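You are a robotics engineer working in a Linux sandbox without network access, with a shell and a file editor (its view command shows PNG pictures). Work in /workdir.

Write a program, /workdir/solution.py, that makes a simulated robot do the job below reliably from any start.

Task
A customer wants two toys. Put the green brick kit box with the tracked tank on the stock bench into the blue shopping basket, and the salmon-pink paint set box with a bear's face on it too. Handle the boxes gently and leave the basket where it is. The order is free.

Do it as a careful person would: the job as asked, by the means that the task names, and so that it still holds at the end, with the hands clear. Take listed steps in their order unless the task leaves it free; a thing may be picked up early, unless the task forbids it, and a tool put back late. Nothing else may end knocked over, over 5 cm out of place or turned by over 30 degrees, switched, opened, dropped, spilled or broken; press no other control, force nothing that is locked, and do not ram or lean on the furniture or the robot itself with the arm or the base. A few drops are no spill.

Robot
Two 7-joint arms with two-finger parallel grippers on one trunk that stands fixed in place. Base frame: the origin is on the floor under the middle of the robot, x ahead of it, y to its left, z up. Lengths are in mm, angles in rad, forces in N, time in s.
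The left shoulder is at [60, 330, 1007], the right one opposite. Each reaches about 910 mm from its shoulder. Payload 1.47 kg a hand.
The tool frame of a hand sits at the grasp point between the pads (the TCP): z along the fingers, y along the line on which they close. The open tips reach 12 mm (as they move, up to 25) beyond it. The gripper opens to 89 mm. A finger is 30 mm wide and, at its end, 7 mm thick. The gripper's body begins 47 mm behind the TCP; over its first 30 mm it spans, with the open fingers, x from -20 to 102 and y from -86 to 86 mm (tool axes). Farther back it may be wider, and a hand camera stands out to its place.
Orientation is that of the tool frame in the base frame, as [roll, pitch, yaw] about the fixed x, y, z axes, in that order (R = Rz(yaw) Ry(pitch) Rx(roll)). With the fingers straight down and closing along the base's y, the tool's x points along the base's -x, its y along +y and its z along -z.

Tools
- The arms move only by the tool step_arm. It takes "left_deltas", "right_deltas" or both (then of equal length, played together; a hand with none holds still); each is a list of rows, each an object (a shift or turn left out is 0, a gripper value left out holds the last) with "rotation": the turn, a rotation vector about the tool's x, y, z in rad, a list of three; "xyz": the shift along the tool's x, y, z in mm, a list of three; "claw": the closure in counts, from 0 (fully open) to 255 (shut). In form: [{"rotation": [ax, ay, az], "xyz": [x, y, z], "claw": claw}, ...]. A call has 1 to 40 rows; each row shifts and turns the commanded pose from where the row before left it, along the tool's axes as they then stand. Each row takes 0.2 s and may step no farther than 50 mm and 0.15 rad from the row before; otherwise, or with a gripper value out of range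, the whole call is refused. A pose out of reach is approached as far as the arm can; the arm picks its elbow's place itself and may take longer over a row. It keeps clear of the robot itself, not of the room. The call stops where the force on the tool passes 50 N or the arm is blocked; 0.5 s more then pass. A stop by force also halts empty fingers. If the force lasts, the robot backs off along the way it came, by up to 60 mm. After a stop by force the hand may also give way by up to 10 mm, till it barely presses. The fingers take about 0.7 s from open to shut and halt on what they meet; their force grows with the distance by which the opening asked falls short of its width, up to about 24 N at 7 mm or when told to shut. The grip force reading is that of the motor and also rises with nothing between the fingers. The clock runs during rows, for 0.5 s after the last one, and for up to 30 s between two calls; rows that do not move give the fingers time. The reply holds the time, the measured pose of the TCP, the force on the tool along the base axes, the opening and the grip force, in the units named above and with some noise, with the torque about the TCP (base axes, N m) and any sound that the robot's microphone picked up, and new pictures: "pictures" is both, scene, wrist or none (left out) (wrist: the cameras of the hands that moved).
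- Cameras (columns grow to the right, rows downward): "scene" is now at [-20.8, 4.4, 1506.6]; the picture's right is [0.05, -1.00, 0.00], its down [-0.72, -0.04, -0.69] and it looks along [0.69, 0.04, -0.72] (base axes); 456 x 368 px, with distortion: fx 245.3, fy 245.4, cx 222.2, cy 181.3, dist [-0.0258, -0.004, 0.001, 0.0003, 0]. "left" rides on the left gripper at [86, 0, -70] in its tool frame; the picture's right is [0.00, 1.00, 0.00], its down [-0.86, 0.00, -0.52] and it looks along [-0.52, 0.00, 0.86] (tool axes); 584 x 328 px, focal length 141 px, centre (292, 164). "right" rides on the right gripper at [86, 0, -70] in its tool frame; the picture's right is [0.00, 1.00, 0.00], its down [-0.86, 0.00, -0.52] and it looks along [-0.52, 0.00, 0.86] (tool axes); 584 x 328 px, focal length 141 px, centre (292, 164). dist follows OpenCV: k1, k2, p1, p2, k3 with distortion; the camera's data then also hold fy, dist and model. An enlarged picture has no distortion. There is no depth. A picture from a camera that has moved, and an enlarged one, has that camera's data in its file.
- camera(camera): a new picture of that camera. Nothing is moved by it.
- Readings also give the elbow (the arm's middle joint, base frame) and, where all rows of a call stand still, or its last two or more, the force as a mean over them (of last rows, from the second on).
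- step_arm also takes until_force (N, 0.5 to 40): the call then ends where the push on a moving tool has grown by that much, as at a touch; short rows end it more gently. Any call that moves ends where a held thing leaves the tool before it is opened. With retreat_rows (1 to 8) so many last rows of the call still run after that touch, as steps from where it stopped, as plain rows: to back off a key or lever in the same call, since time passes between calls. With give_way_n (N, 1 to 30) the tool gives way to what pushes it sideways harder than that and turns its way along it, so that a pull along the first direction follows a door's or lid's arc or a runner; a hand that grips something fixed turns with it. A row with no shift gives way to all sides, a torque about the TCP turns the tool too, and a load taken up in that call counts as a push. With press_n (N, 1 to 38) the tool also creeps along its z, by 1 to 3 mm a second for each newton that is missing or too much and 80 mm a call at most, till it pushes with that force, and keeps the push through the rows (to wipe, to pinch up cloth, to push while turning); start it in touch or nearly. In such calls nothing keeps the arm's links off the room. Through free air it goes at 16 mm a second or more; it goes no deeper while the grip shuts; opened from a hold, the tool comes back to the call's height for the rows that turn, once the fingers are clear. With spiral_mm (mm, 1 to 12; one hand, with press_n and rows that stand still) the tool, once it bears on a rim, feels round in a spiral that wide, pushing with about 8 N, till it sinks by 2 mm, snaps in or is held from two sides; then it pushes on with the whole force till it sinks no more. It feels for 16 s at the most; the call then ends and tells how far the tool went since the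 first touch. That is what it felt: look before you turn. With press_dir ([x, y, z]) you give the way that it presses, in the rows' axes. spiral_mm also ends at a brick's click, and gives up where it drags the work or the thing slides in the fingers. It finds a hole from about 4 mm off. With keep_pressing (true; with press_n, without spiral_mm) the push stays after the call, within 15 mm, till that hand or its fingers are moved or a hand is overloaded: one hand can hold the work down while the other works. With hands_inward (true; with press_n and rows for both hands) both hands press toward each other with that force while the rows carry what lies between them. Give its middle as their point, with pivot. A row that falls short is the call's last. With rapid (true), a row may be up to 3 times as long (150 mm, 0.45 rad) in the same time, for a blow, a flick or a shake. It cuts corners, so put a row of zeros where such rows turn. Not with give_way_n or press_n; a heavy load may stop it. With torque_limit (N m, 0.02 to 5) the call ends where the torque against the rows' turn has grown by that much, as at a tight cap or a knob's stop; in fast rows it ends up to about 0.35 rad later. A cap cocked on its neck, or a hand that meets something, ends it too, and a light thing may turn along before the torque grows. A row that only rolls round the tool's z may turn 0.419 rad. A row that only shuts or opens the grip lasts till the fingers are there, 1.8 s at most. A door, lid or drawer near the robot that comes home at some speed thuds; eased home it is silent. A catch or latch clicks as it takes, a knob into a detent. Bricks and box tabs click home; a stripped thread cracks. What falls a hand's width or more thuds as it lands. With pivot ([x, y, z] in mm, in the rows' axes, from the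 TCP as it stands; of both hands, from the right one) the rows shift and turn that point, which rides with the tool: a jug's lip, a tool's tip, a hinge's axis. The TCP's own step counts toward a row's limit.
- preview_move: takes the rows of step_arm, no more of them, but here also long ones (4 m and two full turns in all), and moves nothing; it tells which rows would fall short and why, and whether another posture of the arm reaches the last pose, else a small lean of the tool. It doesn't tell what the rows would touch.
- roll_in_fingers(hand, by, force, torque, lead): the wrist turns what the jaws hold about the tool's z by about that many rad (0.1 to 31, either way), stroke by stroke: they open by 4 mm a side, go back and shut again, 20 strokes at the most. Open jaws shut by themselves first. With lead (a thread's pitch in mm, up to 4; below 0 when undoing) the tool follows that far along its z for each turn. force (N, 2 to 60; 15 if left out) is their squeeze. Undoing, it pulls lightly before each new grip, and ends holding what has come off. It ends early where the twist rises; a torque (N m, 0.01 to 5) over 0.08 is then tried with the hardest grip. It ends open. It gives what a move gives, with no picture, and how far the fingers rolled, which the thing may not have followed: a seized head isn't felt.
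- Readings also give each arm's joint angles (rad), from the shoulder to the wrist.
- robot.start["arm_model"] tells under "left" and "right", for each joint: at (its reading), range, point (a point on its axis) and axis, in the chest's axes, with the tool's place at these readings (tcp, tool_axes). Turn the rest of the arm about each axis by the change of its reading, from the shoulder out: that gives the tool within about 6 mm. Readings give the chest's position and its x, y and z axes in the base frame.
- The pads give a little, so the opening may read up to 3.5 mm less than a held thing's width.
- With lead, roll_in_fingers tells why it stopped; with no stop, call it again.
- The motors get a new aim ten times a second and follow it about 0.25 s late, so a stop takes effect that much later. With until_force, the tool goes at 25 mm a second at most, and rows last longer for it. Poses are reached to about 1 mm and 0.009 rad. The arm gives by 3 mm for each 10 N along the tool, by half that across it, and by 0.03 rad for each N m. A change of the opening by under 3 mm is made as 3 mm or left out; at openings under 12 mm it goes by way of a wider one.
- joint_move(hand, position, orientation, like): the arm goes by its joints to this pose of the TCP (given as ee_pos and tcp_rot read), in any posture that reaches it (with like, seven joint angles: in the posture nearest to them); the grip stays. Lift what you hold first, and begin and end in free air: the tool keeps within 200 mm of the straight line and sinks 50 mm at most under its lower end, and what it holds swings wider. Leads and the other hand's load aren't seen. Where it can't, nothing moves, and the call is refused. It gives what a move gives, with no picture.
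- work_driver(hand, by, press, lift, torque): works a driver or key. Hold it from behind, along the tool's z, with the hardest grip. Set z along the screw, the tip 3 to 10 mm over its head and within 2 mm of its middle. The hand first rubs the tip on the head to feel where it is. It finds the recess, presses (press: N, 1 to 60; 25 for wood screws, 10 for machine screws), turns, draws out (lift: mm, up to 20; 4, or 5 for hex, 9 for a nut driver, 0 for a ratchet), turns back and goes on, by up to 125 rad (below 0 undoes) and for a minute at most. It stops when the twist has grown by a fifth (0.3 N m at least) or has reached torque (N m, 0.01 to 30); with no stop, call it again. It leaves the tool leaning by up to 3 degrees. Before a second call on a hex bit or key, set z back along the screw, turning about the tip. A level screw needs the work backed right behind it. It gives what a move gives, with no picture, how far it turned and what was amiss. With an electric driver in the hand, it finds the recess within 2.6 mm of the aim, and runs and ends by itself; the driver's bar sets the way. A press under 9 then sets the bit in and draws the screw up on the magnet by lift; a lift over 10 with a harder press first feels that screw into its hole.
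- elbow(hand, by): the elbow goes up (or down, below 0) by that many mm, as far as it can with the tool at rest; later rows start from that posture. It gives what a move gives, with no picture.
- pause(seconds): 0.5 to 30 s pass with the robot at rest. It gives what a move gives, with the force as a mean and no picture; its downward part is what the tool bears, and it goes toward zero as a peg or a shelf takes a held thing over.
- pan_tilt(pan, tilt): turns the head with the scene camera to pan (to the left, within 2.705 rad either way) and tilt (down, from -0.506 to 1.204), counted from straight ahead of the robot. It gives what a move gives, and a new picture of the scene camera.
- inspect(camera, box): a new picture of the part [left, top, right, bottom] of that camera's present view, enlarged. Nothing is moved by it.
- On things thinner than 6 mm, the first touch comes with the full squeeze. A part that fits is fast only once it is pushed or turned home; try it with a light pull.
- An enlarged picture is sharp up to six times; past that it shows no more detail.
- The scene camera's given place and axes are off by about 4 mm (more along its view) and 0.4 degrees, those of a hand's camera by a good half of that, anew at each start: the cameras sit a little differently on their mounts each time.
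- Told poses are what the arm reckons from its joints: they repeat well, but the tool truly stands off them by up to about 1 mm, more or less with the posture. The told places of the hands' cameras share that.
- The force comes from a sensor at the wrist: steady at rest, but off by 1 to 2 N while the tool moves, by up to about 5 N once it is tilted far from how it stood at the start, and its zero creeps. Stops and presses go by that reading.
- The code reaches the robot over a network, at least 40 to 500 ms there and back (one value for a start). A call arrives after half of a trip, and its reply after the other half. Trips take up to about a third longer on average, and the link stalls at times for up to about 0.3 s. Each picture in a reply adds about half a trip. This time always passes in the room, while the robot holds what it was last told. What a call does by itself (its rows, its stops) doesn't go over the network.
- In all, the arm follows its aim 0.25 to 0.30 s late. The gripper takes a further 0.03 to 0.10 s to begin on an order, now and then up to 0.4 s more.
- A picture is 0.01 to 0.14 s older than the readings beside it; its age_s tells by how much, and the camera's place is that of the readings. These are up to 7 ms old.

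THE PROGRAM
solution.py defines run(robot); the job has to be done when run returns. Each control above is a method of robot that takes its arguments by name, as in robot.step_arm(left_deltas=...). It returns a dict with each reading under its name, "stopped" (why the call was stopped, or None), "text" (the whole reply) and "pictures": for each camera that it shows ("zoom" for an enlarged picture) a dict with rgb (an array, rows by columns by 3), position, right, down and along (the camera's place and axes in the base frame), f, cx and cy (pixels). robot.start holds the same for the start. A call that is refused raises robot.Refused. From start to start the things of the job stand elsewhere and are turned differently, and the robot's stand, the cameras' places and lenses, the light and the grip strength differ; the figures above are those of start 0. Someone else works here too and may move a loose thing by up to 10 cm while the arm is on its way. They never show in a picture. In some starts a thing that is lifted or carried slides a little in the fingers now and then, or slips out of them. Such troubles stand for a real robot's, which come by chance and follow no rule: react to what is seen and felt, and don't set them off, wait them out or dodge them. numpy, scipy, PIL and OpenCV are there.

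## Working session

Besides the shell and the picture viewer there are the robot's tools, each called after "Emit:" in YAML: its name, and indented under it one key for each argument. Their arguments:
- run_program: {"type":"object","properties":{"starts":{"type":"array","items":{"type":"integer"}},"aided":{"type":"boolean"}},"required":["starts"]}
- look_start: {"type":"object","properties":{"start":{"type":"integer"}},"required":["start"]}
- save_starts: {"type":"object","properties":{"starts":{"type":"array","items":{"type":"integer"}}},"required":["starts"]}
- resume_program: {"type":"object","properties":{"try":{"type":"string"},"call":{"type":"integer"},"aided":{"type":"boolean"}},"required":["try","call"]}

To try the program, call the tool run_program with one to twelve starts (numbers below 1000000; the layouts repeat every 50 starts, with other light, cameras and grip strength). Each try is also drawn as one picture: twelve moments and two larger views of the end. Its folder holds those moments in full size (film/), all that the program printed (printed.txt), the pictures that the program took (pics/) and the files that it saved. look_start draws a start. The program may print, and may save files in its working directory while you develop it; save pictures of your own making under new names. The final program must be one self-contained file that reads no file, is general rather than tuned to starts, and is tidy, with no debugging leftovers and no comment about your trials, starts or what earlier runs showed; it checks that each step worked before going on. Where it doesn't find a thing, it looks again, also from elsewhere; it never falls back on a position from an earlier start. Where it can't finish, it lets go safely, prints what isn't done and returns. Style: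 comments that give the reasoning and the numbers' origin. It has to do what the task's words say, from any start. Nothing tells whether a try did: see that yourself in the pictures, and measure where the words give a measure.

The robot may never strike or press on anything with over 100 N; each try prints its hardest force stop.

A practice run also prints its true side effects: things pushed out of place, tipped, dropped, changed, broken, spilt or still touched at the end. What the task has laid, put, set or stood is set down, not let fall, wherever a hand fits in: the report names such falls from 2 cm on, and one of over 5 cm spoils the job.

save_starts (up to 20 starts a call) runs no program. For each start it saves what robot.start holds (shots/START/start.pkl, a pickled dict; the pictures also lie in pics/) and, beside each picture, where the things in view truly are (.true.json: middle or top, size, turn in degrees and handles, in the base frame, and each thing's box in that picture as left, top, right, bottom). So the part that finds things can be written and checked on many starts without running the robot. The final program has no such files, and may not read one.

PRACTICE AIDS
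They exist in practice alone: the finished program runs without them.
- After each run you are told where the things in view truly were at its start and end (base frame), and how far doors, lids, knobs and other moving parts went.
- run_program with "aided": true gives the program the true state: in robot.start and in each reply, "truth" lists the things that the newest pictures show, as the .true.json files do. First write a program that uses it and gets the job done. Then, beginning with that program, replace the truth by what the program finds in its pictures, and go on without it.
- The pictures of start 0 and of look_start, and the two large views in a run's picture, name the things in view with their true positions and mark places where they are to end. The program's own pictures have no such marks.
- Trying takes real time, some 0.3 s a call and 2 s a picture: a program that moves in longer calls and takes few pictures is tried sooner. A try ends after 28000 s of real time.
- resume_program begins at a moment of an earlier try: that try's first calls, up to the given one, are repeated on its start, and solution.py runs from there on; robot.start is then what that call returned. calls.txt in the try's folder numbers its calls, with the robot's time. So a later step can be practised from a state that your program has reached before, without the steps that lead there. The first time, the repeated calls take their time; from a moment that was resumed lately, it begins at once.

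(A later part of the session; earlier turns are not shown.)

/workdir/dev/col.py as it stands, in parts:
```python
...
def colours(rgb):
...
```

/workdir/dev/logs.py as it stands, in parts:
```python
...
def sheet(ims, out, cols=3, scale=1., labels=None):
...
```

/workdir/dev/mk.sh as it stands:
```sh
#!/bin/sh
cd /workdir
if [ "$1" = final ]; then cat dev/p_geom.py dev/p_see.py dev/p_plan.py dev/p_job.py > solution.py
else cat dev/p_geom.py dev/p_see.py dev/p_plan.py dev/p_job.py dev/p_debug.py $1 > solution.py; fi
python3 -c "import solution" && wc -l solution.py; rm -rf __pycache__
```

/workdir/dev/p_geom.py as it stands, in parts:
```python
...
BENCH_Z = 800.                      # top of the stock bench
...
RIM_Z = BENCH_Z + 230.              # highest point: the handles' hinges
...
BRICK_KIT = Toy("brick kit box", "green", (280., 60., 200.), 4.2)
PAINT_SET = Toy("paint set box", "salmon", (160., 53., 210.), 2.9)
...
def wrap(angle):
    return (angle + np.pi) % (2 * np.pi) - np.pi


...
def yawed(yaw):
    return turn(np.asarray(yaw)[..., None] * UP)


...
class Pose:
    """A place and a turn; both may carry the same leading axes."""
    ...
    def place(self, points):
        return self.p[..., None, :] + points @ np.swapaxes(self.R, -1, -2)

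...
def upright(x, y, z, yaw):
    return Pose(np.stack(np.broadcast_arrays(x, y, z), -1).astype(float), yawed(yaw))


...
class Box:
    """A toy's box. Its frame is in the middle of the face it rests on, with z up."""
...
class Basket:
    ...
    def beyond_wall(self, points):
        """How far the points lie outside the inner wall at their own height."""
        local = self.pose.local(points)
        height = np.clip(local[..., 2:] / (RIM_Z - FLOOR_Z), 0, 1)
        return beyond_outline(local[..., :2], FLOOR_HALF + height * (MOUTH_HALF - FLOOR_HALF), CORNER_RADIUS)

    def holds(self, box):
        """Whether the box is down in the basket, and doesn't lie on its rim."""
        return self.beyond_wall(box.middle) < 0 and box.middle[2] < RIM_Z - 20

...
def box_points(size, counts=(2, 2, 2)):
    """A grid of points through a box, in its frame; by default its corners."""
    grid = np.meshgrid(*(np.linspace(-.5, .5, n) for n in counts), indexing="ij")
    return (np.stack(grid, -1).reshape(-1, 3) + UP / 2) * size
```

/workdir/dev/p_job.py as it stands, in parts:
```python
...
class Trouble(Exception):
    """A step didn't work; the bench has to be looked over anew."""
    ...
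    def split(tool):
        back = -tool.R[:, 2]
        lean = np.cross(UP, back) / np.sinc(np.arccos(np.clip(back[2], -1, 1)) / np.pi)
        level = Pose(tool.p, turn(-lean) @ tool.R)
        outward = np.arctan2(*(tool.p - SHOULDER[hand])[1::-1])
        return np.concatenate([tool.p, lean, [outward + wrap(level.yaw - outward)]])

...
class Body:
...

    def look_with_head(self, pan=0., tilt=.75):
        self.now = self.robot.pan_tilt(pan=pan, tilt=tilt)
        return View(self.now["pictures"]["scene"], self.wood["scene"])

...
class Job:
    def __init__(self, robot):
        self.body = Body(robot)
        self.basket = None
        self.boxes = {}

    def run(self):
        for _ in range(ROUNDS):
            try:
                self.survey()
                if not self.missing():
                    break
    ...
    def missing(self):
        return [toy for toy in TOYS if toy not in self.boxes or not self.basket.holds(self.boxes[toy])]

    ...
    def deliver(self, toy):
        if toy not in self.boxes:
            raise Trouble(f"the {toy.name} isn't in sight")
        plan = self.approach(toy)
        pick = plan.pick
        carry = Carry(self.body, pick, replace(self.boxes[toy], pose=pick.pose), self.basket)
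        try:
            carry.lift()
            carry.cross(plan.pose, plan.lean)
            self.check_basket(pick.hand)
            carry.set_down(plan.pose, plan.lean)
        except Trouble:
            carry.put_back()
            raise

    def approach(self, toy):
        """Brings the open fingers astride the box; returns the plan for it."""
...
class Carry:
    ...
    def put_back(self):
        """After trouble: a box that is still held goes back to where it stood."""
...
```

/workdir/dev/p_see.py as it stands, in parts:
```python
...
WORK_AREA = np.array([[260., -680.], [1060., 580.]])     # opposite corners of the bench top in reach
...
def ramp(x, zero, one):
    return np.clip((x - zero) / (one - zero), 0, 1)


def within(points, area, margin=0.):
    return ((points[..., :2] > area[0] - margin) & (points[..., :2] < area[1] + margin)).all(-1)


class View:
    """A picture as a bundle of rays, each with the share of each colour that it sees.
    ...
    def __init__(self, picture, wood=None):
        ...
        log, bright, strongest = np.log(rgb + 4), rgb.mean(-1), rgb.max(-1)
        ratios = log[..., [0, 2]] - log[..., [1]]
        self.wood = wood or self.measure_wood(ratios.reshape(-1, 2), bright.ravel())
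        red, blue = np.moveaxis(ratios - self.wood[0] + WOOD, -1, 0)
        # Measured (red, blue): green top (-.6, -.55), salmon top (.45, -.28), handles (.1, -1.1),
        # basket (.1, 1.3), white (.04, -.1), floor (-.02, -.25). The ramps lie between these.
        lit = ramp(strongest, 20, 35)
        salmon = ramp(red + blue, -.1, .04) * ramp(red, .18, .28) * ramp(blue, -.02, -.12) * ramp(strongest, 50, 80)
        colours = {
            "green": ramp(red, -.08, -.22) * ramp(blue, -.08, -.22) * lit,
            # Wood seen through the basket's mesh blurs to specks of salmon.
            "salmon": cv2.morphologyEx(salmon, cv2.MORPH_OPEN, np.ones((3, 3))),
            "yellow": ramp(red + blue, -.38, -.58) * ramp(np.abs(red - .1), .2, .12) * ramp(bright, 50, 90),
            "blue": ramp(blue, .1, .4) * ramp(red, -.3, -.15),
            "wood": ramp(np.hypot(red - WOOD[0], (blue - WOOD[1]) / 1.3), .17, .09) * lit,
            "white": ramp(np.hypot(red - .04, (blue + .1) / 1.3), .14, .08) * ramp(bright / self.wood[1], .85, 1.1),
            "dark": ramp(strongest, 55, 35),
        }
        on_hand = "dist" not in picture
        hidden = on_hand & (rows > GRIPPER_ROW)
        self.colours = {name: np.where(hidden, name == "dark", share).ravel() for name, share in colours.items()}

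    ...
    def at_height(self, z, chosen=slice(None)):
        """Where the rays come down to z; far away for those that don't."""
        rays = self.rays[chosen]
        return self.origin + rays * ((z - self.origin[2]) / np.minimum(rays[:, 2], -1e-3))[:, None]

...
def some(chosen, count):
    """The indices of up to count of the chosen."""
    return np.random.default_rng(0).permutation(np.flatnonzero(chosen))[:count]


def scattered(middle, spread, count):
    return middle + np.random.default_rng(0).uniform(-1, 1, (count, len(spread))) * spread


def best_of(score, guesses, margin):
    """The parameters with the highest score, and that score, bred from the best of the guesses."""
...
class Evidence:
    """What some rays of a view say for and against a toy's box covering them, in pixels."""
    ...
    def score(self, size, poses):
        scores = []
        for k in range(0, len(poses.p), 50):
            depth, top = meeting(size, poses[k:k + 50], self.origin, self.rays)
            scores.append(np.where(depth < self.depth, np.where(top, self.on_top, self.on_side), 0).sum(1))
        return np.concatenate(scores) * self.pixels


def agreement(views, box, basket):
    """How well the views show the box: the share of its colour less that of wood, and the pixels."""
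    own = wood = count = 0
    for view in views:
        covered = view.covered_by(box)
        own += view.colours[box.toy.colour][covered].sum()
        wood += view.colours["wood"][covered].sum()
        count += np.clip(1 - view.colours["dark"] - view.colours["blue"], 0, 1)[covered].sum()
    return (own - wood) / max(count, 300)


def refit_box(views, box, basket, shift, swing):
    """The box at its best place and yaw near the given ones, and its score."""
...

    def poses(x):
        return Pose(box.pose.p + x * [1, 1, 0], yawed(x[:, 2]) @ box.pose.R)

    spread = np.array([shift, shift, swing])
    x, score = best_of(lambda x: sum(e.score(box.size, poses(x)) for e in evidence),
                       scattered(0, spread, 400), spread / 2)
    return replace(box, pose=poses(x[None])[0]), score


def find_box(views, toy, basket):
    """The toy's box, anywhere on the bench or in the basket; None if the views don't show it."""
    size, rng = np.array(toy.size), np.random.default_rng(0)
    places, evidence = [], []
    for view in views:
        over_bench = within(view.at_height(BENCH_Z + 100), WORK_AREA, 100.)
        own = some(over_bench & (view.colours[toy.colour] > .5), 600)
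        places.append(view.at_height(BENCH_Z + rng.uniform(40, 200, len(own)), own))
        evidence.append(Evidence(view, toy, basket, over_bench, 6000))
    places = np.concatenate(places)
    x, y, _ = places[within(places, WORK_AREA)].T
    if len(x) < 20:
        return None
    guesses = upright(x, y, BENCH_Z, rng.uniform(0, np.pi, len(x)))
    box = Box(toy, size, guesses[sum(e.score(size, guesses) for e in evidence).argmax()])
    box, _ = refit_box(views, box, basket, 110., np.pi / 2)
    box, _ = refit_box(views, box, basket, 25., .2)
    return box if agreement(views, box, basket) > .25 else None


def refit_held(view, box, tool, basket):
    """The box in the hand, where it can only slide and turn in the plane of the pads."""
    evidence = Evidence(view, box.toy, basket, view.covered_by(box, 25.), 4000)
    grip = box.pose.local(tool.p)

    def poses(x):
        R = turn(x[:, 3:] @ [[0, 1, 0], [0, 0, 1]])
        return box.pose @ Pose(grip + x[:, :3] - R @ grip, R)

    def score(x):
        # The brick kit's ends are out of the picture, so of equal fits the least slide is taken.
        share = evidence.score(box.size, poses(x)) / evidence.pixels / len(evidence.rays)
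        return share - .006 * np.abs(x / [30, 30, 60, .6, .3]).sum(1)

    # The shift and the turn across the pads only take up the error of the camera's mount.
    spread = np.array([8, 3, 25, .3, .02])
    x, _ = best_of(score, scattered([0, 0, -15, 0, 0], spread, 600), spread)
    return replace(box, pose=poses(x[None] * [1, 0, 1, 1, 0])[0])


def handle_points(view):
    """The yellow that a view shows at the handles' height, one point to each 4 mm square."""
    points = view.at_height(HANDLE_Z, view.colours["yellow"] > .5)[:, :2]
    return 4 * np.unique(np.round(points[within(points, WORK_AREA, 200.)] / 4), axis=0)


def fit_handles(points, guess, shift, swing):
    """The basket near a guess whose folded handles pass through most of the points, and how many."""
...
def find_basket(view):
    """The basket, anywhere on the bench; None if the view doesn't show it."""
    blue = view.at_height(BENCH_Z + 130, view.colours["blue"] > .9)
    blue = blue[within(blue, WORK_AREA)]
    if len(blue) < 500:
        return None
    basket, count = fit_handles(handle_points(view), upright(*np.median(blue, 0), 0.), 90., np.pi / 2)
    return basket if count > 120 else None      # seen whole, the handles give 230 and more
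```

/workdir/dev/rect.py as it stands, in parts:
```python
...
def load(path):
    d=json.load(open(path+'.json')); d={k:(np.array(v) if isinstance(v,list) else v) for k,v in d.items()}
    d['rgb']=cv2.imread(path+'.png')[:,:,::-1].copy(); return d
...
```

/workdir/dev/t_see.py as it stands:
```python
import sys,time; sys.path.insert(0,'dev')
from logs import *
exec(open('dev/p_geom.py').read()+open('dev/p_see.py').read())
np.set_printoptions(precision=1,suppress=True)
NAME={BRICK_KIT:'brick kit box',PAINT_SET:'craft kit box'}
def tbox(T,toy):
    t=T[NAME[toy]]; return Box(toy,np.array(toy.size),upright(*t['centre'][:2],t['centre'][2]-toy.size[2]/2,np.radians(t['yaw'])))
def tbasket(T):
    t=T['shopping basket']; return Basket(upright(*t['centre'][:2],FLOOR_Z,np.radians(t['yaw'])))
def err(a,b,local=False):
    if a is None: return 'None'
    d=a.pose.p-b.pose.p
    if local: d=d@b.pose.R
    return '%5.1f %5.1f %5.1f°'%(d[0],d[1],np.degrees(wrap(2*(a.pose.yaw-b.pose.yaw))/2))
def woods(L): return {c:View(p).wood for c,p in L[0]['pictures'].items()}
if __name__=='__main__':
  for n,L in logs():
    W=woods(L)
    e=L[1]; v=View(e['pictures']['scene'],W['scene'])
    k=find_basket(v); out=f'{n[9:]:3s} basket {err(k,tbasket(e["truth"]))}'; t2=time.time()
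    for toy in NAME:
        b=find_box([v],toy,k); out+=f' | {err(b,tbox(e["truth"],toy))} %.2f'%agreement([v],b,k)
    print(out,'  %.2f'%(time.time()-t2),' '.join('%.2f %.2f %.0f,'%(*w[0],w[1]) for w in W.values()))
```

```bash
cd /workdir && grep -v truth runs/008_start1/printed.txt | cut -c1-200 | head -120
```

```text
  1    3.0 l park<survey<w              [330, 520, 1270] F [0.2, 0.7, 0.2] w 88.9 0.0 el [-42, 280, 1282] q7 -0.6 
  2    7.3 r park<survey<w              [330, -520, 1270] F [-0.1, 0.1, 0.0] w 88.9 0.1 el [-42, -281, 1282] q7 -0.6 
        handles 709/1005 [525.  -26.7 803. ] yaw -1.9 tilt 0
        agree 0.67 green 1v [ 848.9 -351.8  900. ] yaw 164.9 tilt 0 h200
  4   13.7 r travel<survey<w            [484, -55, 1228] F [0.0, -0.1, 0.1] w 88.9 0.2 el [-27, -269, 1285] q7 -0.4 
        handles 818/1130 [521.1 -24.8 803. ] yaw -2.6 tilt 0
        agree 0.54 green 2v [ 840.4 -349.9  900. ] yaw 164.0 tilt 0 h200
        agree 0.79 salmon 2v [459.9 337.3 905. ] yaw 166.7 tilt 0 h210
SURVEY basket [521.1 -24.8 803. ] yaw -2.6 tilt 0 | green [ 840.4 -349.9  900. ] yaw 164.0 tilt 0 h200 | salmon [459.9 337.3 905. ] yaw 166.7 tilt 0 h210
PLAN green right cost 3.3/4.1 tilt 38.0 [ -0.   0. 187.] askew -0.0 [[0.0, 20.0], [0.0, 0.0]] [  5. -37.] 7.0
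  6   26.2 r fingers<approach           [484, -54, 1228] F [0.1, 0.1, -0.3] w 88.9 0.0 el [-28, -269, 1285] q7 -0.3 
  7   29.6 r travel<approach            [806, -341, 1091] F [0.2, 0.4, -0.3] w 88.9 0.1 el [253, -373, 1229] q7 0.6 
        agree 0.75 green 1v [ 808.6 -337.7  900. ] yaw 164.1 tilt 0 h200
PLAN green right cost 2.8/3.5 tilt 28.0 [ -0.   0. 181.] askew 0.0 [[0.0, 20.0], [0.0, 0.0]] [  5. -37.] 7.0
  9   40.9 r fingers<approach           [806, -340, 1092] F [-0.1, -0.1, 0.0] w 88.9 0.1 el [253, -373, 1229] q7 0.6 
 10   43.1 r travel<approach            [783, -331, 1087] F [0.2, -0.1, -0.3] w 88.9 0.1 el [260, -368, 1224] q7 0.6 
        agree 0.65 green 1v [ 840.6 -347.5  900. ] yaw 163.9 tilt 0 h200
PLAN green right cost 3.4/4.1 tilt 38.0 [ -0.   0. 187.] askew -0.0 [[0.0, 20.0], [0.0, 0.0]] [  5. -37.] 7.0
 12   54.2 r fingers<approach           [783, -331, 1087] F [-0.2, 0.1, -0.1] w 88.9 0.0 el [260, -368, 1224] q7 0.6 
 13   57.0 r travel<approach            [807, -338, 1092] F [0.0, -0.1, -0.1] w 88.9 0.1 el [255, -373, 1227] q7 0.6 
        agree 0.74 green 1v [ 818.6 -340.8  900. ] yaw 164.5 tilt 0 h200
PLAN green right cost 3.0/3.7 tilt 28.0 [ -0.   0. 181.] askew 0.0 [[0.0, 20.0], [0.0, 0.0]] [  5. -37.] 7.0
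 15   69.2 r fingers<approach           [807, -338, 1091] F [0.0, -0.1, -0.1] w 88.9 0.1 el [255, -373, 1227] q7 0.7 
 16   72.1 r travel<approach            [793, -333, 1089] F [-0.1, 0.0, -0.6] w 88.9 0.0 el [273, -367, 1212] q7 0.5 
        agree 0.68 green 1v [ 839.  -346.2  900. ] yaw 163.9 tilt 0 h200
Looking again: the brick kit box doesn't stay in one place
 18   74.9 r withdraw<park<survey<w     [774, -330, 1147] F [0.0, -0.1, -0.3] w 88.9 0.0 el [266, -357, 1220] q7 0.5 
 19   75.8 r withdraw<park<survey<w     [774, -330, 1147] F [-0.2, -0.2, -0.3] w 88.9 0.1 el [266, -357, 1220] q7 0.5 
 20   80.3 r travel<park<survey<w       [331, -522, 1271] F [0.1, 0.0, -0.2] w 88.9 0.1 el [-8, -249, 1285] q7 -0.8 
 21   81.6 r park<survey<w              [330, -520, 1270] F [-0.5, -0.1, -0.2] w 88.9 0.1 el [-42, -279, 1282] q7 -0.6 
        handles 700/998 [525.2 -26.7 803. ] yaw -1.9 tilt 0
        agree 0.68 green 1v [ 850.3 -352.4  900. ] yaw 164.8 tilt 0 h200
 23   87.7 r travel<survey<w            [482, -53, 1232] F [0.0, -0.3, 0.0] w 88.9 0.1 el [-29, -269, 1284] q7 -0.4 
        handles 828/1344 [520.9 -24.9 803. ] yaw -2.6 tilt 0
        agree 0.54 green 2v [ 838.8 -349.6  900. ] yaw 164.4 tilt 0 h200
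        agree 0.77 salmon 2v [457.9 336.7 905. ] yaw 165.4 tilt 0 h210
SURVEY basket [520.9 -24.9 803. ] yaw -2.6 tilt 0 | green [ 838.8 -349.6  900. ] yaw 164.4 tilt 0 h200 | salmon [457.9 336.7 905. ] yaw 165.4 tilt 0 h210
PLAN green right cost 3.3/4.1 tilt 38.0 [ -0.   0. 187.] askew 0.0 [[0.0, 20.0], [0.0, 0.0]] [  5. -37.] 7.0
 25  100.9 r fingers<approach           [482, -53, 1232] F [-0.2, -0.1, -0.2] w 88.9 0.0 el [-29, -269, 1284] q7 -0.4 
 26  104.3 r travel<approach            [805, -341, 1094] F [-0.2, -0.3, -0.1] w 88.9 0.0 el [252, -374, 1230] q7 0.6 
        agree 0.75 green 1v [ 808.8 -338.3  900. ] yaw 164.0 tilt 0 h200
PLAN green right cost 2.8/3.5 tilt 28.0 [ -0.   0. 181.] askew 0.0 [[0.0, 20.0], [0.0, 0.0]] [  5. -37.] 7.0
 28  116.0 r fingers<approach           [805, -340, 1092] F [-0.1, -0.1, -0.1] w 88.9 0.2 el [252, -374, 1231] q7 0.6 
 29  118.3 r travel<approach            [784, -331, 1088] F [-0.5, -0.3, -0.6] w 88.9 0.1 el [263, -369, 1221] q7 0.5 
        agree 0.66 green 1v [ 839.8 -347.1  900. ] yaw 164.7 tilt 0 h200
PLAN green right cost 3.3/4.1 tilt 38.0 [ -0.   0. 187.] askew 0.0 [[0.0, 20.0], [0.0, 0.0]] [  5. -37.] 7.0
 31  130.4 r fingers<approach           [784, -331, 1088] F [-0.2, -0.1, -0.1] w 88.9 0.0 el [263, -369, 1221] q7 0.5 
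 32  132.7 r travel<approach            [805, -339, 1090] F [-0.5, -0.2, -0.8] w 88.9 0.0 el [252, -371, 1231] q7 0.6 
        agree 0.74 green 1v [ 814.5 -339.4  900. ] yaw 163.5 tilt 0 h200
PLAN green right cost 2.9/3.6 tilt 28.0 [ -0.   0. 181.] askew 0.0 [[0.0, 20.0], [0.0, 0.0]] [  5. -37.] 7.0
 34  144.2 r fingers<approach           [805, -338, 1091] F [-0.3, -0.2, -0.4] w 88.9 0.0 el [252, -371, 1231] q7 0.6 
 35  146.4 r travel<approach            [789, -332, 1087] F [-1.0, -0.4, -0.5] w 88.9 0.1 el [268, -369, 1216] q7 0.6 
        agree 0.67 green 1v [ 840.2 -346.7  900. ] yaw 164.1 tilt 0 h200
Looking again: the brick kit box doesn't stay in one place
 37  148.5 r withdraw<park<survey<w     [774, -327, 1146] F [-0.2, -0.2, -0.3] w 88.9 0.0 el [267, -357, 1219] q7 0.5 
 38  149.4 r withdraw<park<survey<w     [776, -328, 1146] F [-0.5, 0.1, -0.3] w 88.9 0.0 el [268, -357, 1218] q7 0.5 
 39  153.8 r travel<park<survey<w       [329, -519, 1271] F [-0.3, -0.2, -0.1] w 88.9 0.0 el [-13, -247, 1283] q7 -0.8 
 40  155.1 r park<survey<w              [330, -520, 1270] F [-0.5, -0.1, -0.2] w 88.9 0.1 el [-42, -279, 1282] q7 -0.6 
        handles 698/992 [525.1 -26.7 803. ] yaw -1.9 tilt 0
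        agree 0.67 green 1v [ 848.7 -351.7  900. ] yaw 164.9 tilt 0 h200
 42  161.3 r travel<survey<w            [483, -53, 1232] F [-0.3, -0.3, 0.1] w 88.9 0.0 el [-28, -268, 1285] q7 -0.3 
        handles 828/1319 [521.1 -24.9 803. ] yaw -2.6 tilt 0
        agree 0.54 green 2v [ 837.7 -348.2  900. ] yaw 164.2 tilt 0 h200
        agree 0.77 salmon 2v [458.2 338.6 905. ] yaw 163.6 tilt 0 h210
SURVEY basket [521.1 -24.9 803. ] yaw -2.6 tilt 0 | green [ 837.7 -348.2  900. ] yaw 164.2 tilt 0 h200 | salmon [458.2 338.6 905. ] yaw 163.6 tilt 0 h210
PLAN green right cost 3.3/5.1 tilt 28.0 [-25.   0. 181.] askew -0.0 [[0.0, 20.0], [0.0, 0.0]] [  6. -49.] -0.0
 44  174.1 r fingers<approach           [483, -54, 1232] F [-0.3, -0.1, -0.2] w 88.9 0.1 el [-28, -268, 1285] q7 -0.3 
 45  177.4 r travel<approach            [789, -334, 1089] F [-0.4, -0.3, 0.6] w 88.9 0.0 el [267, -367, 1218] q7 0.5 
        agree 0.66 green 1v [ 840.  -345.9  900. ] yaw 164.2 tilt 0 h200
 47  178.9 r fingers<approach           [789, -334, 1087] F [-0.1, -0.1, -0.3] w 84.0 0.0 el [267, -366, 1217] q7 0.5 
 48  180.0 r approach                   [798, -336, 1044] F [-0.4, -0.1, -0.1] w 84.0 0.1 el [272, -373, 1211] q7 0.6 
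 49  183.3 r approach                   [814, -342, 981] F [-0.4, 0.0, 0.2] w 84.0 0.1 el [289, -375, 1192] q7 0.6 
        agree 0.82 green 1v [ 837.7 -348.2  900. ] yaw 164.2 tilt 0 h200
 51  185.5 r fingers<lift               [814, -342, 981] F [0.0, -0.1, -0.3] w 59.6 26.0 el [289, -375, 1192] q7 0.6 
        grip slid [0. 0. 0.] turn 0.0 low 800 [ 838.1 -348.9  900.2] yaw -16.1 tilt 0 h200
 53  187.1 r lift                       [814, -340, 996] F [-0.4, -0.1, -4.2] w 59.6 26.6 el [288, -374, 1193] q7 0.6 
 54  190.8 r lift                       [753, -339, 1275] F [-0.6, 0.0, -4.3] w 59.6 26.5 el [193, -358, 1272] q7 0.5 
        grip slid [0. 0. 0.] turn 0.0 low 1065 [ 803.1 -346.9 1207.2] yaw -16.5 tilt 20 h200
 56  195.8 r cross                      [500, -73, 1244] F [-0.2, -0.6, -4.4] w 59.6 26.8 el [51, -284, 1301] q7 0.6 
        grip slid [0. 0. 0.] turn 0.0 low 1062 [ 526.4  -74.2 1163.5] yaw -2.8 tilt 1 h200
        handles 991/1363 [524.9 -25.2 803. ] yaw -1.8 tilt 0
        handles 991/1363 [524.9 -25.2 803. ] yaw -1.8 tilt 0
 60  208.8 r set_down                   [498, -73, 984] F [-1.0, 0.1, -3.2] w 59.6 26.6 el [44, -277, 1299] q7 0.8 stopped in row 10 (right hand): the force on the tool changed by as much as was asked
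        grip slid [0. 0. 0.] turn 0.0 low 802 [523.6 -74.6 902.5] yaw -2.7 tilt 0 h200
 62  210.4 r fingers<let_go<set_down    [498, -73, 984] F [-0.4, -0.1, -0.4] w 71.9 0.0 el [44, -277, 1300] q7 0.8 
 63  211.9 r withdraw<let_go<set_down   [484, -73, 1042] F [-0.3, -0.1, -0.4] w 71.9 0.1 el [9, -275, 1295] q7 0.7 
 64  213.0 r withdraw<let_go<set_down   [484, -72, 1120] F [-0.2, 0.2, -0.5] w 71.9 0.0 el [4, -277, 1295] q7 0.6 
 65  217.4 r travel<park<survey<w       [330, -520, 1271] F [-0.4, 0.0, -0.2] w 71.9 0.1 el [-72, -327, 1274] q7 -0.5 
 66  218.7 r park<survey<w              [330, -520, 1270] F [-0.6, 0.0, -0.5] w 71.9 0.1 el [-42, -279, 1282] q7 -0.7 
        handles 730/991 [525.6 -26.6 803. ] yaw -1.8 tilt 0
        agree 0.67 green 1v [535.9 -74.3 900. ] yaw 177.7 tilt 0 h200
 68  225.0 l travel<survey<w            [485, 3, 1230] F [-0.1, 0.0, 0.2] w 88.9 0.0 el [-3, 269, 1291] q7 -0.3 
        handles 794/950 [526.9 -28.4 803. ] yaw -2.5 tilt 0
        agree 0.05 green 2v [849.9 595.8 900. ] yaw -20.1 tilt 0 h200
        agree 0.71 salmon 2v [459.4 336.3 905. ] yaw 165.1 tilt 0 h210
SURVEY basket [526.9 -28.4 803. ] yaw -2.5 tilt 0 | salmon [459.4 336.3 905. ] yaw 165.1 tilt 0 h210
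Looking again: the brick kit box isn't in sight
 70  229.5 l park<survey<w              [331, 519, 1270] F [-0.2, 0.8, -0.1] w 88.9 0.1 el [-41, 279, 1282] q7 -0.6 
        handles 726/987 [525.6 -26.6 803. ] yaw -1.8 tilt 0
        agree 0.68 green 1v [524.  -73.7 900. ] yaw 177.3 tilt 0 h200
 72  236.5 l travel<survey<w            [486, 4, 1231] F [0.0, -0.2, 0.3] w 88.9 0.0 el [-4, 271, 1292] q7 -0.3 
        handles 784/944 [526.7 -28.6 803. ] yaw -2.5 tilt 0
        agree 0.05 green 2v [852.  598.5 900. ] yaw 160.1 tilt 0 h200
        agree 0.71 salmon 2v [459.  335.3 905. ] yaw 166.4 tilt 0 h210
SURVEY basket [526.7 -28.6 803. ] yaw -2.5 tilt 0 | salmon [459.  335.3 905. ] yaw 166.4 tilt 0 h210
Looking again: the brick kit box isn't in sight
 74  240.5 l park<survey<w              [329, 520, 1271] F [0.2, 0.2, 0.1] w 88.9 0.1 el [-42, 279, 1282] q7 -0.6 
        handles 731/983 [525.5 -26.6 803. ] yaw -1.9 tilt 0
        agree 0.67 green 1v [532.5 -74.7 900. ] yaw 177.9 tilt 0 h200
 76  246.8 l travel<survey<w            [487, 4, 1229] F [0.6, 0.3, 0.7] w 88.9 0.0 el [-2, 271, 1292] q7 -0.3 
        handles 789/945 [526.4 -28.4 803. ] yaw -2.5 tilt 0
        agree 0.05 green 2v [849.9 599.9 900. ] yaw 160.1 tilt 0 h200
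        agree 0.71 salmon 2v [458.6 336.5 905. ] yaw 165.7 tilt 0 h210
SURVEY basket [526.4 -28.4 803. ] yaw -2.5 tilt 0 | salmon [458.6 336.5 905. ] yaw 165.7 tilt 0 h210
Looking again: the brick kit box isn't in sight
 78  250.6 l park<survey<w              [330, 520, 1270] F [0.2, 0.3, 0.0] w 88.9 0.2 el [-43, 280, 1282] q7 -0.7 
        handles 725/985 [525.6 -26.6 803. ] yaw -1.9 tilt 0
        agree 0.66 green 1v [547.7 -78.8 900. ] yaw 177.7 tilt 0 h200
 80  256.8 l travel<survey<w            [488, 4, 1232] F [0.0, -0.2, 0.1] w 88.9 0.0 el [-1, 270, 1292] q7 -0.3 
        handles 785/945 [525.8 -28.1 803. ] yaw -2.6 tilt 0
```

```bash
cd /workdir && cat > dev/t_show.py <<'EOF'
import sys; sys.path.insert(0,'dev')
from t_see import *
PAL=dict(green=(0,255,0),salmon=(255,0,0),yellow=(255,255,0),blue=(0,0,255),wood=(110,70,30),white=(255,255,255),dark=(40,40,90))
def classes(v,shape): return np.clip(sum(v.colours[k][:,None]*np.array(PAL[k]) for k in PAL),0,255).astype(np.uint8).reshape(shape)
def getlog(run): return pickle.load(open(f'runs/{run}/log2.pkl','rb'))
if __name__=='__main__':
    ims=[];lab=[]
    for a in sys.argv[1:]:
        run,ns=a.split(':'); L=getlog(run); W=woods(L)
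        for n in map(int,ns.split(',')):
            for e in L:
                if e['n']==n:
                    for cam,c in e['pictures'].items():
                        ims+=[c['rgb']]+([] if os.environ.get('RAW') else [classes(View(c,W[cam]),c['rgb'].shape)]); lab+=[f'{run} {n} {e["tag"]}']+([] if os.environ.get('RAW') else [''])
    sheet(ims,'pics/v1.png',int(os.environ.get('COLS',2)),float(os.environ.get('SC',1)),lab)
EOF
python3 dev/t_show.py 008_start1:8,69
```

```text
(no output)
```

View /workdir/pics/v1.png

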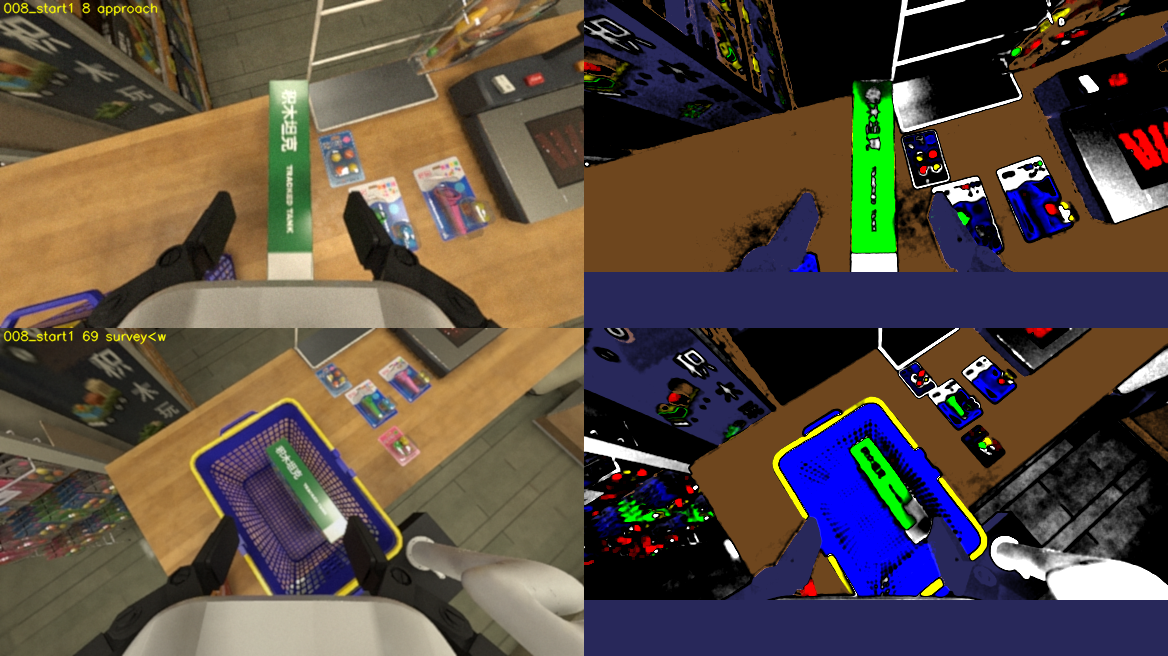

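```bash
cd /workdir && python3 - <<'EOF'
s=open('dev/p_see.py').read()
s=s.replace('''        colours = {
            "green": ramp(red, -.08, -.22) * ramp(blue, -.08, -.22) * lit,
''','''        green = ramp(red, -.08, -.22) * ramp(blue, -.08, -.22) * lit
        pale = ramp(red, .18, .12) * ramp(np.abs(blue + .14), .24, .16) * ramp(bright / self.wood[1], .85, 1.1)
        colours = {
            "green": green,
''')
s=s.replace('''ramp(np.hypot(red - .04, (blue + .1) / 1.3), .14, .08) * ramp(bright / self.wood[1], .85, 1.1),''','''pale * (1 - green),''')
a=s.index('def find_box'); b=s.index('def refit_held')
s=s[:a]+'''def find_box(views, toy, basket):
    """The toy's box, anywhere on the bench or in the basket; None if the views don't show it."""
    size, rng = np.array(toy.size), np.random.default_rng(0)
    places, evidence = [], []
    for view in views:
        over_bench = within(view.at_height(BENCH_Z + 100), WORK_AREA, 100.)
        own = some(over_bench & (view.colours[toy.colour] > .5), 600)
        places.append(view.at_height(BENCH_Z + rng.uniform(40, 200, len(own)), own))
        evidence.append(Evidence(view, toy, basket, over_bench, 6000))
    places = np.concatenate(places)
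    x, y, _ = places[within(places, WORK_AREA)].T
    if not len(x):
        return None
    guesses = upright(x, y, BENCH_Z, rng.uniform(0, np.pi, len(x)))
    scores = sum(e.score(size, guesses) for e in evidence)
    # Goods on the shelves have these colours too, so the best few places are tried.
    found = []
    while len(found) < 4 and np.isfinite(scores.max()):
        guess = guesses[scores.argmax()]
        scores[np.linalg.norm(guesses.p - guess.p, axis=1) < 170] = -np.inf
        found.append(refit_box(views, Box(toy, size, guess), basket, 110., np.pi / 2)[0])
        if agreement(views, found[-1], basket) > .4:
            break
    box = max(found, key=lambda box: agreement(views, box, basket))
    box, _ = refit_box(views, box, basket, 25., .2)
    return box if agreement(views, box, basket) > .25 else None


'''+s[b:]
open('dev/p_see.py','w').write(s)
EOF
cat > dev/t_all.py <<'EOF'
# offline check of survey and hover fits on every logged run
import sys; sys.path.insert(0,'dev')
from t_see import *
from multiprocessing import Pool
cv2.setNumThreads(1)
def work(f):
    L=pickle.load(open(f,'rb')); W=woods(L); n=f.split('/')[-2]; out=[]; head=None; ns=0
    rng=np.random.default_rng(0)
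    def rec(kind,e,toy,b,views,k):
        t=tbox(e['truth'],toy)
        if e['truth'][NAME[toy]]['tilt']>2 or t.pose.p[2]>815: return
        d=np.full(3,999.) if b is None else np.append(((b.pose.p-t.pose.p)@t.pose.R)[:2],np.degrees(wrap(2*(b.pose.yaw-t.pose.yaw))/2))
        out.append((kind+' '+toy.colour+(' in' if k.holds(t) else ''),n,e.get('n',e['tag']),d,0 if b is None else agreement(views,b,k)))
    for e in L[1:]:
        cam=next(iter(e['pictures'])); tag=e['tag']
        if cam=='zoom': continue
        if cam=='scene' and (tag.startswith(('survey','look_with_head','after'))):
            if ns>=3: continue
            v=View(e['pictures'][cam],W[cam]); k=find_basket(v); head=v; ns+=1
            tk=tbasket(e['truth']); out.append(('head basket',n,e.get('n'),np.append((k.pose.p-tk.pose.p)[:2],np.degrees(wrap(2*(k.pose.yaw-tk.pose.yaw))/2)),1))
            for toy in NAME: rec('head',e,toy,find_box([v],toy,k),[v],k)
        elif cam!='scene' and tag.startswith('survey') and head is not None:
            v=View(e['pictures'][cam],W[cam]); k,_=fit_handles(handle_points(v),k.pose,25.,.08)
            out.append(('hand basket',n,e.get('n'),np.append((k.pose.p-tk.pose.p)[:2],np.degrees(wrap(2*(k.pose.yaw-tk.pose.yaw))/2)),1))
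            for toy in NAME: rec('both',e,toy,find_box([head,v],toy,k),[head,v],k)
            head=None
        elif cam!='scene' and tag.startswith(('hover','approach')):
            toy=BRICK_KIT if cam=='right' else PAINT_SET; t=tbox(e['truth'],toy)
            if e['now'][cam+'_ee_pos'][2]<1050: continue
            v=View(e['pictures'][cam],W[cam]); k=tbasket(e['truth'])
            b=refit_box([v],replace(t,pose=t.pose@upright(*rng.uniform(-10,10,2),0,.04)),k,25.,.2)[0]
            rec('hover',e,toy,b,[v],k)
    return out
if __name__=='__main__':
    fs=sorted(sum((glob.glob(p) for p in (sys.argv[1:] or ['runs/*/log*.pkl'])),[]))
    R=sum(Pool(2).map(work,fs,1),[])
    for kind in sorted({r[0] for r in R}):
        rs=[r for r in R if r[0]==kind]; D=np.array([r[3] for r in rs]); lim=[22,14,6] if 'head' in kind else [12,7,4] if 'both' in kind else [6,5,2]
        bad=(np.abs(D)>lim).any(1)
        print(f'{kind:16s} n={len(rs):3d} rms',np.sqrt((D[~bad]**2).mean(0)),'agree min %.2f'%min(r[4] for r in rs))
        for r,b in zip(rs,bad):
            if b: print('      ',r[1],r[2],r[3],'%.2f'%r[4])
EOF
export OMP_NUM_THREADS=1 OPENBLAS_NUM_THREADS=1; time python3 dev/t_all.py 2>&1 | tail -50
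```

```text
both green       n=  5 rms [5.8 2.  0.7] agree min 0.45
both green in    n=  4 rms [1.  3.  0.3] agree min 0.59
both salmon      n=  8 rms [4.  3.3 0.6] agree min 0.50
both salmon in   n=  1 rms [5.2 0.9 0.6] agree min 0.64
hand basket      n=  9 rms [3.2 2.  0.3] agree min 1.00
head basket      n= 51 rms [6.2 3.7 0.6] agree min 1.00
       005_start0 None [-71.1  65.2  88.4] 1.00
       005_start0 None [-71.   65.   88.8] 1.00
       007_start4 None [-67.2  59.6 -89.7] 1.00
head green       n= 22 rms [6.2 5.8 0.8] agree min 0.43
head green in    n= 29 rms [4.8 5.1 0.9] agree min 0.31
       005_start0 after green [-104.1  -52.4  -88.4] 0.59
       005_start0 after salmon [-114.4  -52.4   85.9] 0.41
       005_start7 after green [-92.6 139.1  29.5] 0.63
       007_start14 after salmon [-43.5 180.5  12.4] 0.33
       007_start3 after green [-3.5 15.   1.2] 0.58
       007_start3 after salmon [-32.5 154.7  17.5] 0.31
       007_start4 after salmon [-58.4   3.9   1.8] 0.59
       008_start3 62 [-90.1 134.5  15.5] 0.38
head salmon      n= 39 rms [5.1 4.5 1.6] agree min 0.38
head salmon in   n= 10 rms [5.3 3.  1.4] agree min 0.00
       007_start12 after salmon [999. 999. 999.] 0.00
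       008_start3 62 [ 10.8 -15.9   1.2] 0.65
hover green      n= 30 rms [2.4 2.1 0.4] agree min 0.64
hover salmon     n= 22 rms [2.  1.2 0.4] agree min 0.61
real	0m35.449s
user	1m2.377s
sys	0m0.567s
```

```bash
cd /workdir && python3 - <<'EOF'
s=open('dev/p_see.py').read()
s=s.replace('''    basket, count = fit_handles(handle_points(view), upright(*np.median(blue, 0), 0.), 90., np.pi / 2)
''','''    points = handle_points(view)
    basket, count = max((fit_handles(points, upright(*np.median(blue, 0), yaw), 110., np.pi / 6)
                         for yaw in np.radians([-60, 0, 60])), key=lambda fit: fit[1])
''')
s=s.replace('''    def poses(x):
        return Pose(box.pose.p + x * [1, 1, 0], yawed(x[:, 2]) @ box.pose.R)

    spread = np.array([shift, shift, swing])
    x, score = best_of(lambda x: sum(e.score(box.size, poses(x)) for e in evidence),
                       scattered(0, spread, 400), spread / 2)
''','''    def poses(x):
        return Pose(box.pose.p + x * [1, 1, 0], yawed(x[:, 2]) @ box.pose.R)

    spread = np.array([shift, shift, swing])
    x, score = best_of(lambda x: plausibility(evidence, box.size, poses(x), basket),
                       scattered(0, spread, 400), spread / 2)
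''')
s=s.replace('''def agreement(''','''def plausibility(evidence, size, poses, basket):
    """The evidence for each pose of a box, less 40 pixels for each mm that it would cut into the basket's wall."""
    points = poses.place(box_points(size, (4, 2, 3)))
    beyond = np.where(points[..., 2] < RIM_Z, basket.beyond_wall(points), 0)
    cut = np.minimum(beyond.max(-1), -beyond.min(-1))
    return sum(e.score(size, poses) for e in evidence) - 40 * np.maximum(cut - 8, 0)


def agreement(''')
open('dev/p_see.py','w').write(s)
s=open('dev/p_job.py').read()
s=s.replace('''        self.boxes = {}
        self.basket = find_basket(views[0])
        if self.basket is None:
            raise Trouble("the basket isn't in sight")
        brick = find_box(views, BRICK_KIT, self.basket)
        hand = "left" if brick and self.basket.holds(brick) else "right"
''','''        hand = "right" if BRICK_KIT in self.missing() else "left"
        self.boxes = {}
        self.basket = find_basket(views[0])
        if self.basket is None:
            raise Trouble("the basket isn't in sight")
''')
s=s.replace('''            carry.put_back()
            raise
''','''            carry.put_back()
            raise
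        self.boxes[toy] = replace(carry.box, pose=plan.pose)
''')
open('dev/p_job.py','w').write(s)
EOF
export OMP_NUM_THREADS=1 OPENBLAS_NUM_THREADS=1; time python3 dev/t_all.py 2>&1 | tail -50; dev/mk.sh;  grep -v truth runs/008_start15/printed.txt | cut -c1-180 | grep -E "PLAN|Look|SURV|slid" | head -40
```

```text
both green       n=  5 rms [5.6 2.  0.2] agree min 0.45
both green in    n=  4 rms [2.1 3.2 0.4] agree min 0.59
both salmon      n=  8 rms [4.  3.3 0.6] agree min 0.50
both salmon in   n=  1 rms [4.7 0.  0.4] agree min 0.64
hand basket      n=  9 rms [3.2 2.  0.3] agree min 1.00
head basket      n= 51 rms [6.4 3.6 0.4] agree min 1.00
head green       n= 22 rms [6.1 5.7 1. ] agree min 0.43
head green in    n= 29 rms [4.6 5.  0.7] agree min 0.31
       005_start7 after green [-97.7 142.8  32.1] 0.62
       007_start14 after salmon [-42.3 162.2  21.3] 0.31
       007_start3 after green [-2.5 14.4  2. ] 0.58
       007_start3 after salmon [-37.4 160.   14. ] 0.32
       007_start9 after green [238.7  28.7 -89.4] 0.41
       008_start3 62 [-93.9 133.6  15.5] 0.38
head salmon      n= 39 rms [5.  4.6 1.6] agree min 0.38
head salmon in   n= 10 rms [7.2 5.4 1.2] agree min 0.00
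       007_start12 after salmon [999. 999. 999.] 0.00
hover green      n= 30 rms [2.4 2.1 0.4] agree min 0.64
hover salmon     n= 22 rms [2.  1.2 0.4] agree min 0.61
1031 solution.py
SURVEY basket [699.4 -50.4 803. ] yaw 0.0 tilt 0 | green [ 660.1 -287.2  900. ] yaw 171.9 tilt 0 h200 | salmon [479.6 327.6 905. ] yaw 98.4 tilt 0 h210
PLAN green right cost 19.8/21.6 tilt 46.0 [ -0.   0. 192.] askew 0.4 [[0.0, 0.0], [0.0, 0.0]] [ -6. -49.] 0.0
        grip slid [0. 0. 0.] turn 0.0 low 802 [ 660.1 -288.6  902.4] yaw 14.2 tilt 0 h200
        grip slid [ 0.8 -0.   1.6] turn 2.4 low 1057 [ 662.4 -286.5 1164.3] yaw 14.5 tilt 3 h200
        grip slid [-0.1  0.  -1.5] turn 0.7 low 1062 [ 691.9  -99.7 1166.7] yaw -0.1 tilt 2 h200
        grip slid [-0.1  0.  -1.5] turn 0.7 low 807 [693.  -98.8 907.4] yaw 0.0 tilt 0 h200
SURVEY basket [703.  -53.1 803. ] yaw -0.0 tilt 0 | green [ 704.8 -105.6  900. ] yaw 180.0 tilt 0 h200
Looking again: the paint set box isn't in sight
SURVEY basket [702.7 -53.1 803. ] yaw -0.0 tilt 0 | green [ 701.7 -104.7  900. ] yaw 179.3 tilt 0 h200
Looking again: the paint set box isn't in sight
SURVEY basket [702.9 -52.7 803. ] yaw -0.1 tilt 0
Looking again: the brick kit box isn't in sight
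SURVEY basket [703.1 -52.7 803. ] yaw -0.1 tilt 0 | green [ 705.1 -104.2  900. ] yaw -1.1 tilt 0 h200
Looking again: the paint set box isn't in sight
SURVEY basket [702.7 -53.  803. ] yaw -0.1 tilt 0 | green [ 703.4 -104.2  900. ] yaw 179.1 tilt 0 h200 | salmon [477.2 329.  905. ] yaw 98.2 tilt 0 h210
PLAN salmon left cost 1.0/2.9 tilt 28.0 [-14.   0. 191.] askew 0.0 [[0.0, 0.0], [0.0, 10.0]] [-59.  52.] 0.0
PLAN salmon left cost 1.0/2.9 tilt 28.0 [-14.   0. 191.] askew 0.0 [[0.0, 0.0], [0.0, 10.0]] [-59.  52.] 0.0
        grip slid [0. 0. 0.] turn 0.0 low 801 [480.6 322.7 905.8] yaw -82.2 tilt 0 h210
        grip slid [0. 0. 0.] turn 0.0 low 1065 [ 480.3  322.9 1169.7] yaw -82.3 tilt 0 h210
        grip slid [0. 0. 0.] turn 0.0 low 1065 [ 626.8    8.3 1182.9] yaw 0.5 tilt 10 h210
        grip slid [0. 0. 0.] turn 0.0 low 803 [642.6  -0.5 908.8] yaw -0.2 tilt 0 h210
SURVEY basket [703. -53. 803.] yaw 0.0 tilt 0
Looking again: the brick kit box isn't in sight
SURVEY basket [703.  -52.7 803. ] yaw -0.0 tilt 0
Looking again: the brick kit box isn't in sight
SURVEY basket [703.2 -53.2 803. ] yaw 0.0 tilt 0 | green [ 705.  -104.4  900. ] yaw 179.0 tilt 0 h200
Looking again: the paint set box isn't in sight
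SURVEY basket [702.9 -53.  803. ] yaw -0.0 tilt 0
Looking again: the brick kit box isn't in sight
SURVEY basket [703.3 -52.9 803. ] yaw -0.0 tilt 0 | green [ 704.3 -103.6  900. ] yaw 179.0 tilt 0 h200
Looking again: the paint set box isn't in sight
SURVEY basket [702.9 -53.2 803. ] yaw -0.0 tilt 0 | green [ 705.5 -103.9  900. ] yaw -1.2 tilt 0 h200
Looking again: the paint set box isn't in sight
SURVEY basket [703.3 -53.  803. ] yaw -0.0 tilt 0 | green [ 704.6 -103.3  900. ] yaw 178.9 tilt 0 h200
Looking again: the paint set box isn't in sight
SURVEY basket [703.3 -53.7 803. ] yaw 0.1 tilt 0 | green [ 703.9 -104.5  900. ] yaw -1.1 tilt 0 h200
Looking again: the paint set box isn't in sight
real	0m44.377s
user	1m19.063s
sys	0m0.966s
```

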